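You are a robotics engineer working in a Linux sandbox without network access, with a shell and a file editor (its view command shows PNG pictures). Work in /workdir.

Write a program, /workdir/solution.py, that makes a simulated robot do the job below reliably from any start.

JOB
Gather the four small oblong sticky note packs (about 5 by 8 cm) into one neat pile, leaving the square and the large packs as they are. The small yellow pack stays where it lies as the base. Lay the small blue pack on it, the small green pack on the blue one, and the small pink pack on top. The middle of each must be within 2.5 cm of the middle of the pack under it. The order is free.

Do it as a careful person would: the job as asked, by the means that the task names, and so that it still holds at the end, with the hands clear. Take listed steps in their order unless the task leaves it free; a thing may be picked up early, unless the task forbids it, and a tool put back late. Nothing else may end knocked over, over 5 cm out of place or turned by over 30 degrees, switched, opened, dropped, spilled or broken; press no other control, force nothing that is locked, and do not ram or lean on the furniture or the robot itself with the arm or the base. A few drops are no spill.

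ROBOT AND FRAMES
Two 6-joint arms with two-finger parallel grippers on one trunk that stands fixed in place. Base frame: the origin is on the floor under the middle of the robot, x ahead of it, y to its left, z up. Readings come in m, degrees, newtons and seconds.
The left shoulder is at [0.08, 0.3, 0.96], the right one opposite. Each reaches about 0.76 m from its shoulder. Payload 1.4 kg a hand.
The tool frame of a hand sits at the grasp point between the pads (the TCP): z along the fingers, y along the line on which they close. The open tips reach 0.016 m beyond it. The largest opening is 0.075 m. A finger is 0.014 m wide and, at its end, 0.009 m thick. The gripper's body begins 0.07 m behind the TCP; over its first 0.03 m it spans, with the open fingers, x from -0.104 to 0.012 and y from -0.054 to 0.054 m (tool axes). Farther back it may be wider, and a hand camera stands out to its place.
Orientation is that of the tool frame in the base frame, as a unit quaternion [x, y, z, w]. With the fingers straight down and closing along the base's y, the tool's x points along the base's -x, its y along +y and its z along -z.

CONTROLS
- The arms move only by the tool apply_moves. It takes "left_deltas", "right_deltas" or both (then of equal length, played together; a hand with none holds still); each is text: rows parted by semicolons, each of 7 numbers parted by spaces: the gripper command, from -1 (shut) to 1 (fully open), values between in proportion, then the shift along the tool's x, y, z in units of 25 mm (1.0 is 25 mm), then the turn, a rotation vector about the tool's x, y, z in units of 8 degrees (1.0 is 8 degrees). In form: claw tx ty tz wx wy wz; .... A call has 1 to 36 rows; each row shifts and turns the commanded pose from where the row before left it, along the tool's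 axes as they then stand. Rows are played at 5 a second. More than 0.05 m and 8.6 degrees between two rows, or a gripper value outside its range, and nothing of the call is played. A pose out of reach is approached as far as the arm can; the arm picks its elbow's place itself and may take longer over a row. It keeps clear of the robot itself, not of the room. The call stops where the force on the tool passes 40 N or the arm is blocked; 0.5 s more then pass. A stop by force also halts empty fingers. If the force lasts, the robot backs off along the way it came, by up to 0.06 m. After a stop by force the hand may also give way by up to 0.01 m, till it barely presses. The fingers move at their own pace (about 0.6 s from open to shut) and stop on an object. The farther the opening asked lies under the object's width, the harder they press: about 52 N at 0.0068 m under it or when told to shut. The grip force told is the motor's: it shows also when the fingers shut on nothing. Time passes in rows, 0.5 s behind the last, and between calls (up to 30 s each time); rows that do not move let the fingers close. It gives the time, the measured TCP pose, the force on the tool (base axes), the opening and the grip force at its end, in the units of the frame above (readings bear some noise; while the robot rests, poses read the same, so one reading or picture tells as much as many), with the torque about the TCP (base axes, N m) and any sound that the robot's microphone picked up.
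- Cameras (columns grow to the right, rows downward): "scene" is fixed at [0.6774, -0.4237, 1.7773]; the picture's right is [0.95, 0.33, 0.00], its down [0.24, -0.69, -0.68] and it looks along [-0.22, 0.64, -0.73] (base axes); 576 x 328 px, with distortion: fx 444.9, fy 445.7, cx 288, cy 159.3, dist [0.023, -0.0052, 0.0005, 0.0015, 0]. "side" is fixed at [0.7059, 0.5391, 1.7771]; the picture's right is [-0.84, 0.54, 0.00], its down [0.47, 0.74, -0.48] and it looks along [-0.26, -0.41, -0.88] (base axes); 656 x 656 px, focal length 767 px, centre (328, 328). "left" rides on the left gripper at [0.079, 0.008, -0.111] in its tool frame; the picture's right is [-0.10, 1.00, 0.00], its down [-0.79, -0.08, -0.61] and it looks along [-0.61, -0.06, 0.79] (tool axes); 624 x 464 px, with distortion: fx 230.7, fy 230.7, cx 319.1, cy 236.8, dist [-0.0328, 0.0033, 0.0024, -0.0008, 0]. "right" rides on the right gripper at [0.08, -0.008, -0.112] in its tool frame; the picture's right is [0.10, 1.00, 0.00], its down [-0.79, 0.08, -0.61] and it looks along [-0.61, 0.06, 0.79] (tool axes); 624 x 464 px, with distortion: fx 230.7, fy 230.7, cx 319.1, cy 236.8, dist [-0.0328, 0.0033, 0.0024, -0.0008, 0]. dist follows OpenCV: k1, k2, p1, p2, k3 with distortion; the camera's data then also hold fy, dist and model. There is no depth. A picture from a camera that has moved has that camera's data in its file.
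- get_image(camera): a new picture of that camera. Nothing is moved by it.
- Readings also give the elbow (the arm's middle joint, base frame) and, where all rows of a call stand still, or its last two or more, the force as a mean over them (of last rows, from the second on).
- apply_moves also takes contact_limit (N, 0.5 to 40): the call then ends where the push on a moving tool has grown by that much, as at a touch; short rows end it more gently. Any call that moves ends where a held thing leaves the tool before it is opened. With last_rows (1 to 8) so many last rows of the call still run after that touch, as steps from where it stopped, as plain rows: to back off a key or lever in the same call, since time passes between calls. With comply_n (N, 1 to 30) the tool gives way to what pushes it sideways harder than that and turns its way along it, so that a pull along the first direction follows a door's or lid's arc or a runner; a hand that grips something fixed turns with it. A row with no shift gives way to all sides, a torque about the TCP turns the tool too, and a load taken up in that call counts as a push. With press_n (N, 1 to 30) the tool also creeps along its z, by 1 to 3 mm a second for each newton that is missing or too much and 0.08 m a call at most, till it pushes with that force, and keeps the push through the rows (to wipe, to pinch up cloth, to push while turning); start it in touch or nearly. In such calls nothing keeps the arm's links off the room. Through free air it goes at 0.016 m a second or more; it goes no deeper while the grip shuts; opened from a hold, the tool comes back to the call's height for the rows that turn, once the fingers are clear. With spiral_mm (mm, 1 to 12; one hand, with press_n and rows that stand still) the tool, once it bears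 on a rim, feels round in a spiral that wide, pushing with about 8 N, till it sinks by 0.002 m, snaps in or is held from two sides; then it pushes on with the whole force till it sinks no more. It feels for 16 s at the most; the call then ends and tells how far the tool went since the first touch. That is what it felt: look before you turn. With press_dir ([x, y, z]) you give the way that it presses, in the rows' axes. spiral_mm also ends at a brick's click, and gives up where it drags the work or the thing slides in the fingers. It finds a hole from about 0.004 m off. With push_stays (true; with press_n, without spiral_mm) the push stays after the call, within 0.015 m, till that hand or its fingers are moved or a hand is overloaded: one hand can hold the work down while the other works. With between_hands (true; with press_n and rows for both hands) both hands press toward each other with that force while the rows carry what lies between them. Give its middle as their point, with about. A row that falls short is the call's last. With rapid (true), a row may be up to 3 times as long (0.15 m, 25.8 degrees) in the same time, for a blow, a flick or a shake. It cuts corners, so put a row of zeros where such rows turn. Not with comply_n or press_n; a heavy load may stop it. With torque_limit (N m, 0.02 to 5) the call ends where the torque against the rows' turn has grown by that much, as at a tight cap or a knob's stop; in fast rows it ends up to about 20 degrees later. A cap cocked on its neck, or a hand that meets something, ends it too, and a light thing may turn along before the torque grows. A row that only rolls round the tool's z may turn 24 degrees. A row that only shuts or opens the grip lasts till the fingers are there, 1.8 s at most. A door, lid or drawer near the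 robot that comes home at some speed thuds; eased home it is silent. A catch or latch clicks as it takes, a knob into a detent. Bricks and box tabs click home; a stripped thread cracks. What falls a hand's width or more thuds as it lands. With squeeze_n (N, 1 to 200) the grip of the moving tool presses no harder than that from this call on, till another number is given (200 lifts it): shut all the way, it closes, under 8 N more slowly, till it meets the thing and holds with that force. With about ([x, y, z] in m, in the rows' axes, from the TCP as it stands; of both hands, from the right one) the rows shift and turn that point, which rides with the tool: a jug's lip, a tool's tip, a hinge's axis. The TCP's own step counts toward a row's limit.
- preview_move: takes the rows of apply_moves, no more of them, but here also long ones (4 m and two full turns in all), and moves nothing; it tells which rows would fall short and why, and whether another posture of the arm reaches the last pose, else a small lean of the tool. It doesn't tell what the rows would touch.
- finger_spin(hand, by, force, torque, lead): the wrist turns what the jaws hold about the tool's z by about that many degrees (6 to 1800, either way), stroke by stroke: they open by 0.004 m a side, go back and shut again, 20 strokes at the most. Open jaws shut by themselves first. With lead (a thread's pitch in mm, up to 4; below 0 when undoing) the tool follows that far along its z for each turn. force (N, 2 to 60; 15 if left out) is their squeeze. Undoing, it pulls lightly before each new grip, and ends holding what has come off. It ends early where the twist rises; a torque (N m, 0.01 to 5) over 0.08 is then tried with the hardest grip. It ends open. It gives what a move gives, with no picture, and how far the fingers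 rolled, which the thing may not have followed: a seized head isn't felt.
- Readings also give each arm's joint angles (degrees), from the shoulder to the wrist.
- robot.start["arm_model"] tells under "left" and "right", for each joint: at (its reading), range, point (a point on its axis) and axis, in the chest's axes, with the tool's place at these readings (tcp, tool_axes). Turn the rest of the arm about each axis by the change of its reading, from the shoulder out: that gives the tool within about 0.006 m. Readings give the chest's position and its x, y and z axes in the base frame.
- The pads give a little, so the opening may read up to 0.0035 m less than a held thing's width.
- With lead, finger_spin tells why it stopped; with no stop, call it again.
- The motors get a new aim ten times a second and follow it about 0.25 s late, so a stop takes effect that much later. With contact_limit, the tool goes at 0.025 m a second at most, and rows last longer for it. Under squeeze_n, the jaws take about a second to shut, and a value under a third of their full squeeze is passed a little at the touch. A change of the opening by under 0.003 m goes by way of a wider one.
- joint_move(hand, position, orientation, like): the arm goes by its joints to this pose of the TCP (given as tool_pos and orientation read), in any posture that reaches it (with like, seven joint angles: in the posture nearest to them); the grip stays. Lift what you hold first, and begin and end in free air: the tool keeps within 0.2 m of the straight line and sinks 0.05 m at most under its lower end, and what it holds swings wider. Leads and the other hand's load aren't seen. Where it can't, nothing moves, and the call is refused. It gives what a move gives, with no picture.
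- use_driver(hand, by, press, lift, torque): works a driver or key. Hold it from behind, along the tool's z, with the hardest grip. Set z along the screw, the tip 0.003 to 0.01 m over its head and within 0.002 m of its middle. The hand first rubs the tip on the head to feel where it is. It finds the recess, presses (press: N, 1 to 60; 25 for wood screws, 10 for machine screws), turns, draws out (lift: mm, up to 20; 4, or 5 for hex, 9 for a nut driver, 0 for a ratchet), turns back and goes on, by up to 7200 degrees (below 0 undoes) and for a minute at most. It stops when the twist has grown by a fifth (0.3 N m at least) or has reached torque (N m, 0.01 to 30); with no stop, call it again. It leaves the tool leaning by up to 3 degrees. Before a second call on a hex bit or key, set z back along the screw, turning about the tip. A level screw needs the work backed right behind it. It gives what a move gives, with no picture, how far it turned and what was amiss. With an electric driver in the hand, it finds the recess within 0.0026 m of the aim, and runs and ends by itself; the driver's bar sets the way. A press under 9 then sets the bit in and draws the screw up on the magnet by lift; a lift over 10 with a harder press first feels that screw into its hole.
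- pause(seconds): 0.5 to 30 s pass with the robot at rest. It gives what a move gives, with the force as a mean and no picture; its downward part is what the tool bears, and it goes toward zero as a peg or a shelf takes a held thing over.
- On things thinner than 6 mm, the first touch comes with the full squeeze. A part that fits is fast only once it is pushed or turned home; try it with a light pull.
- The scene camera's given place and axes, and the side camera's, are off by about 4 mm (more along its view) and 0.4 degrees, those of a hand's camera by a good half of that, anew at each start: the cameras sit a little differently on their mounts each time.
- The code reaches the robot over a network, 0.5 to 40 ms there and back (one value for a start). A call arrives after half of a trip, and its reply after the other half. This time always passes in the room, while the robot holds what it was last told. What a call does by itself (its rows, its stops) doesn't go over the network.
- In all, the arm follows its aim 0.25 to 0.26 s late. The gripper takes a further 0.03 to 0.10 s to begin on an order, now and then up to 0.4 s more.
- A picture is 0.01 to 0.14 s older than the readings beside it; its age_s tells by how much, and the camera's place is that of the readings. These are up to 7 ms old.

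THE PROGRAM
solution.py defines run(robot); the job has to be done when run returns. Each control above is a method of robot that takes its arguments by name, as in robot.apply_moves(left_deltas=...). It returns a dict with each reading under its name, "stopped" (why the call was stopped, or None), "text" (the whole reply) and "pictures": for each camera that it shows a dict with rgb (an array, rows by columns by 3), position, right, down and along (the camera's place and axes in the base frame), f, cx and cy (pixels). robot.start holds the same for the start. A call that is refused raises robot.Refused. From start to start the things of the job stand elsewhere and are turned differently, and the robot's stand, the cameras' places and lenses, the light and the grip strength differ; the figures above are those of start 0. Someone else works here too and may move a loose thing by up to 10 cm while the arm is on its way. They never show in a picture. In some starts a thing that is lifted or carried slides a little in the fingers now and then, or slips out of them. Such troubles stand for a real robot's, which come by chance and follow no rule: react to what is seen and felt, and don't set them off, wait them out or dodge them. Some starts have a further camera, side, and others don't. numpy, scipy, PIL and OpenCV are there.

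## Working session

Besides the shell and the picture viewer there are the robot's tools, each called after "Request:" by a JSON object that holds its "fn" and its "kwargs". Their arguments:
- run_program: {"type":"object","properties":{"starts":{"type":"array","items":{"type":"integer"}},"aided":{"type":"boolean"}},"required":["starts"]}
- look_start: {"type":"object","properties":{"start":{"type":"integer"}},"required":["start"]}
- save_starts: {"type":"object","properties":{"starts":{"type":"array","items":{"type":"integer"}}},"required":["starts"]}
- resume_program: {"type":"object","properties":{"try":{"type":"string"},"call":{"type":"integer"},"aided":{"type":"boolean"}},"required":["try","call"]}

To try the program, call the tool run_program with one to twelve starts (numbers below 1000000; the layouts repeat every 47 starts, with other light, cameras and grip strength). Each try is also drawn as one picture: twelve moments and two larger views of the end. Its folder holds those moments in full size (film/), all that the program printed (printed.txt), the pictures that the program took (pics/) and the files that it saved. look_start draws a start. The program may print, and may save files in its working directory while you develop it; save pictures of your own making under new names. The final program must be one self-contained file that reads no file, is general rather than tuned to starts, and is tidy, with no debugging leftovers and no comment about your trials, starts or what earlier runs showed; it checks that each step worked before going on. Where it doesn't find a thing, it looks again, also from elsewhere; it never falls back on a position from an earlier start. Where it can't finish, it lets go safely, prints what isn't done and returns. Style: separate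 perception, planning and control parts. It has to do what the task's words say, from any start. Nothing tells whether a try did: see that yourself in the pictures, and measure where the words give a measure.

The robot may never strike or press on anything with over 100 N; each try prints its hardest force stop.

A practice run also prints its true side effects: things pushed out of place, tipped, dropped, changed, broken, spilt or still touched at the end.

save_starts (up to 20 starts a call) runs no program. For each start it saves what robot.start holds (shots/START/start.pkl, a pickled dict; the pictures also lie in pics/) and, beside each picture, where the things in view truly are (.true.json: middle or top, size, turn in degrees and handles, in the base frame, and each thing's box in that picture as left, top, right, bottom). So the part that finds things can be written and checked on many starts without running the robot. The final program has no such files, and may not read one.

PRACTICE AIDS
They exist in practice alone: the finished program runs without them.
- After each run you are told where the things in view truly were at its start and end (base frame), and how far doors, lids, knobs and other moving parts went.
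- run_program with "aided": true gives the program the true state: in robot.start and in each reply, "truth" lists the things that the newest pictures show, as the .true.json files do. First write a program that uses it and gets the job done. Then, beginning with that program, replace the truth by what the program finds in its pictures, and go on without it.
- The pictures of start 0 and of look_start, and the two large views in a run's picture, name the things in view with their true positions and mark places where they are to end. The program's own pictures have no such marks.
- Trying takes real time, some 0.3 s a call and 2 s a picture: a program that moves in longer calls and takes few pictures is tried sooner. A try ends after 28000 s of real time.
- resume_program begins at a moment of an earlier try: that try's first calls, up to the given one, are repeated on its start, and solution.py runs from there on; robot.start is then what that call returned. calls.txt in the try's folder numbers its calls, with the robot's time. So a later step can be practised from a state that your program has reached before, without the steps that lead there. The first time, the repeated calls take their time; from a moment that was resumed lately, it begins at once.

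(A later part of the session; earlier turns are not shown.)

View /workdir/sheet_a.png

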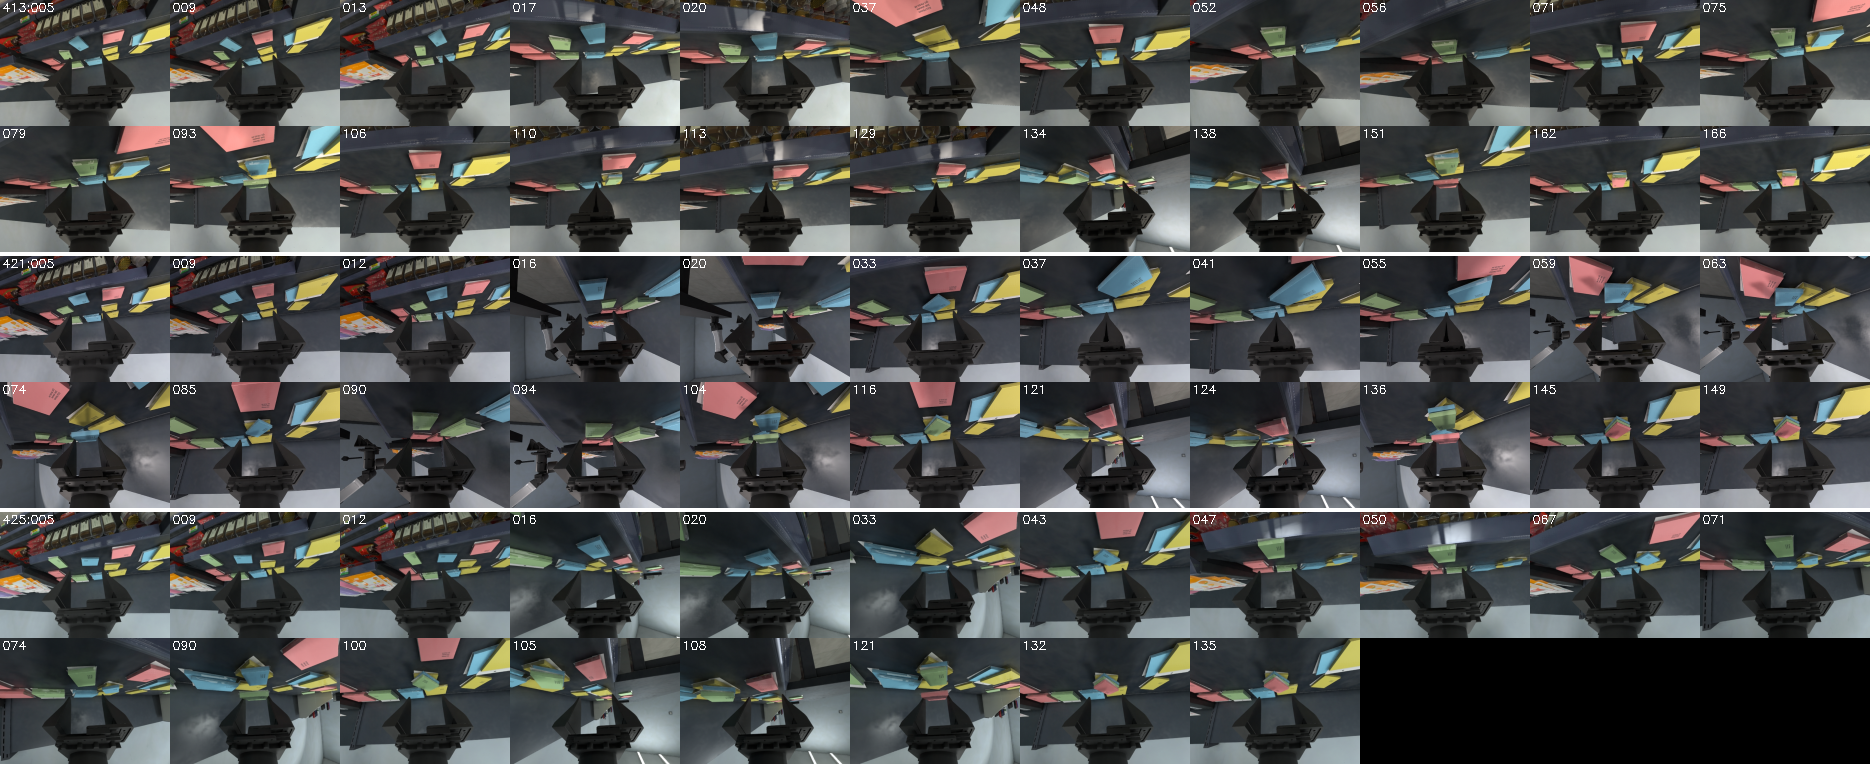

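View /workdir/sheet_b.png

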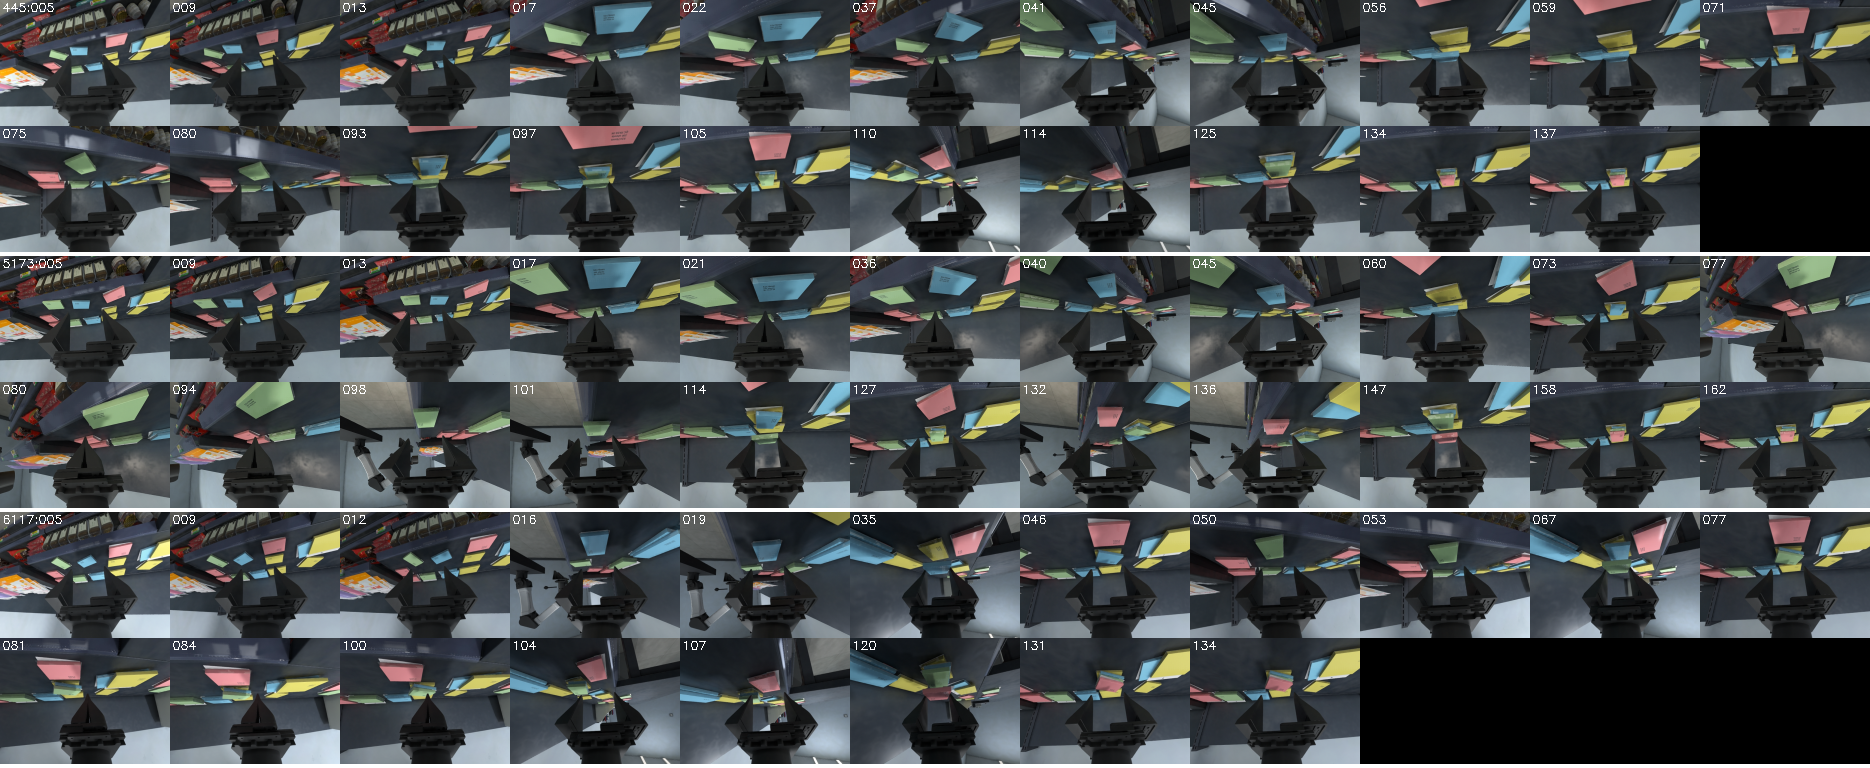

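View /workdir/sheet_c.png

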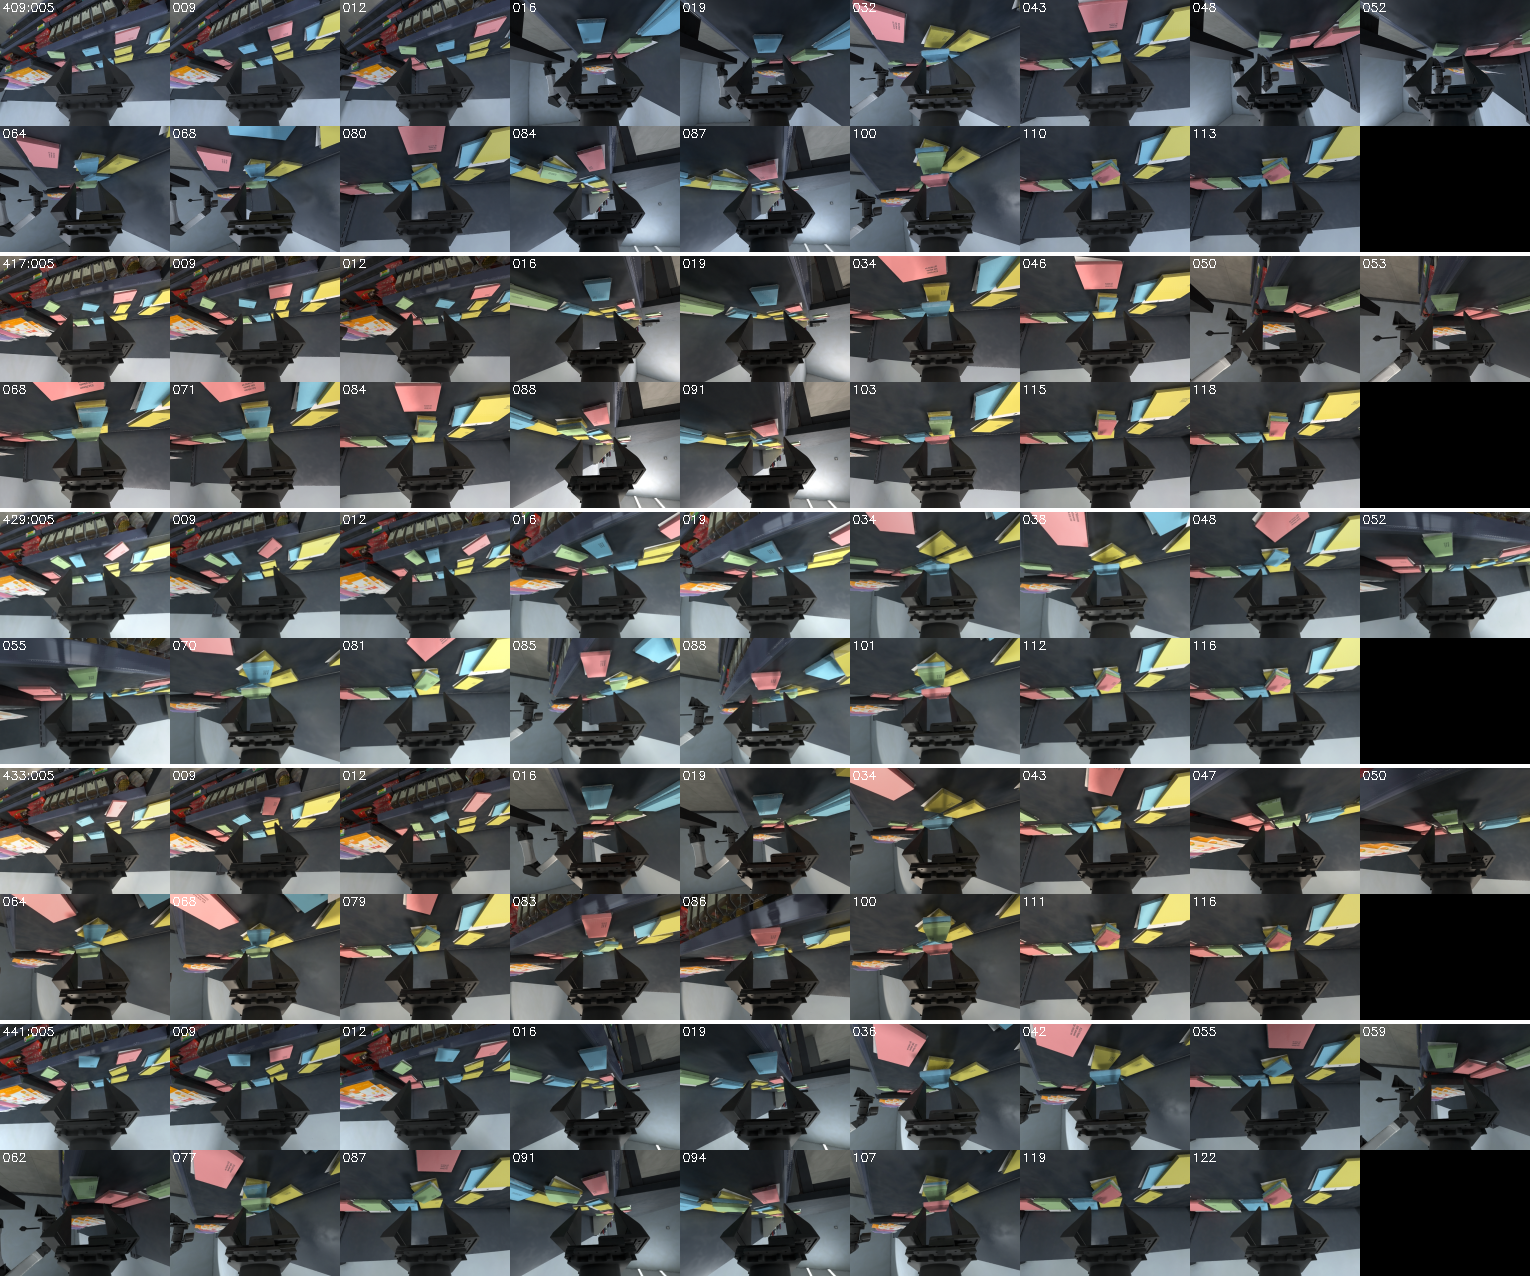

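```bash
cd /workdir && cmp solution.py runs/040_start401/solution.py && cmp solution.py runs/041_start141043/solution.py && echo "same file as tried"; grep -n "^import\|^from" solution.py; grep -n -i "start [0-9]\|trial\|debug\|todo" solution.py
```

```text
same file as tried
13:import copy
15:import cv2
16:import numpy as np
17:from numpy.lib.stride_tricks import sliding_window_view
18:from scipy.spatial.transform import Rotation
967:            trial = copy.copy(view)
968:            fit([trial], [box] + marks, [(trial, HAND_DRIFT)], [(box, self._looseness(box))],
970:            (share, visible), like = agreement(trial, box, others), likeness(trial, box, others)
```

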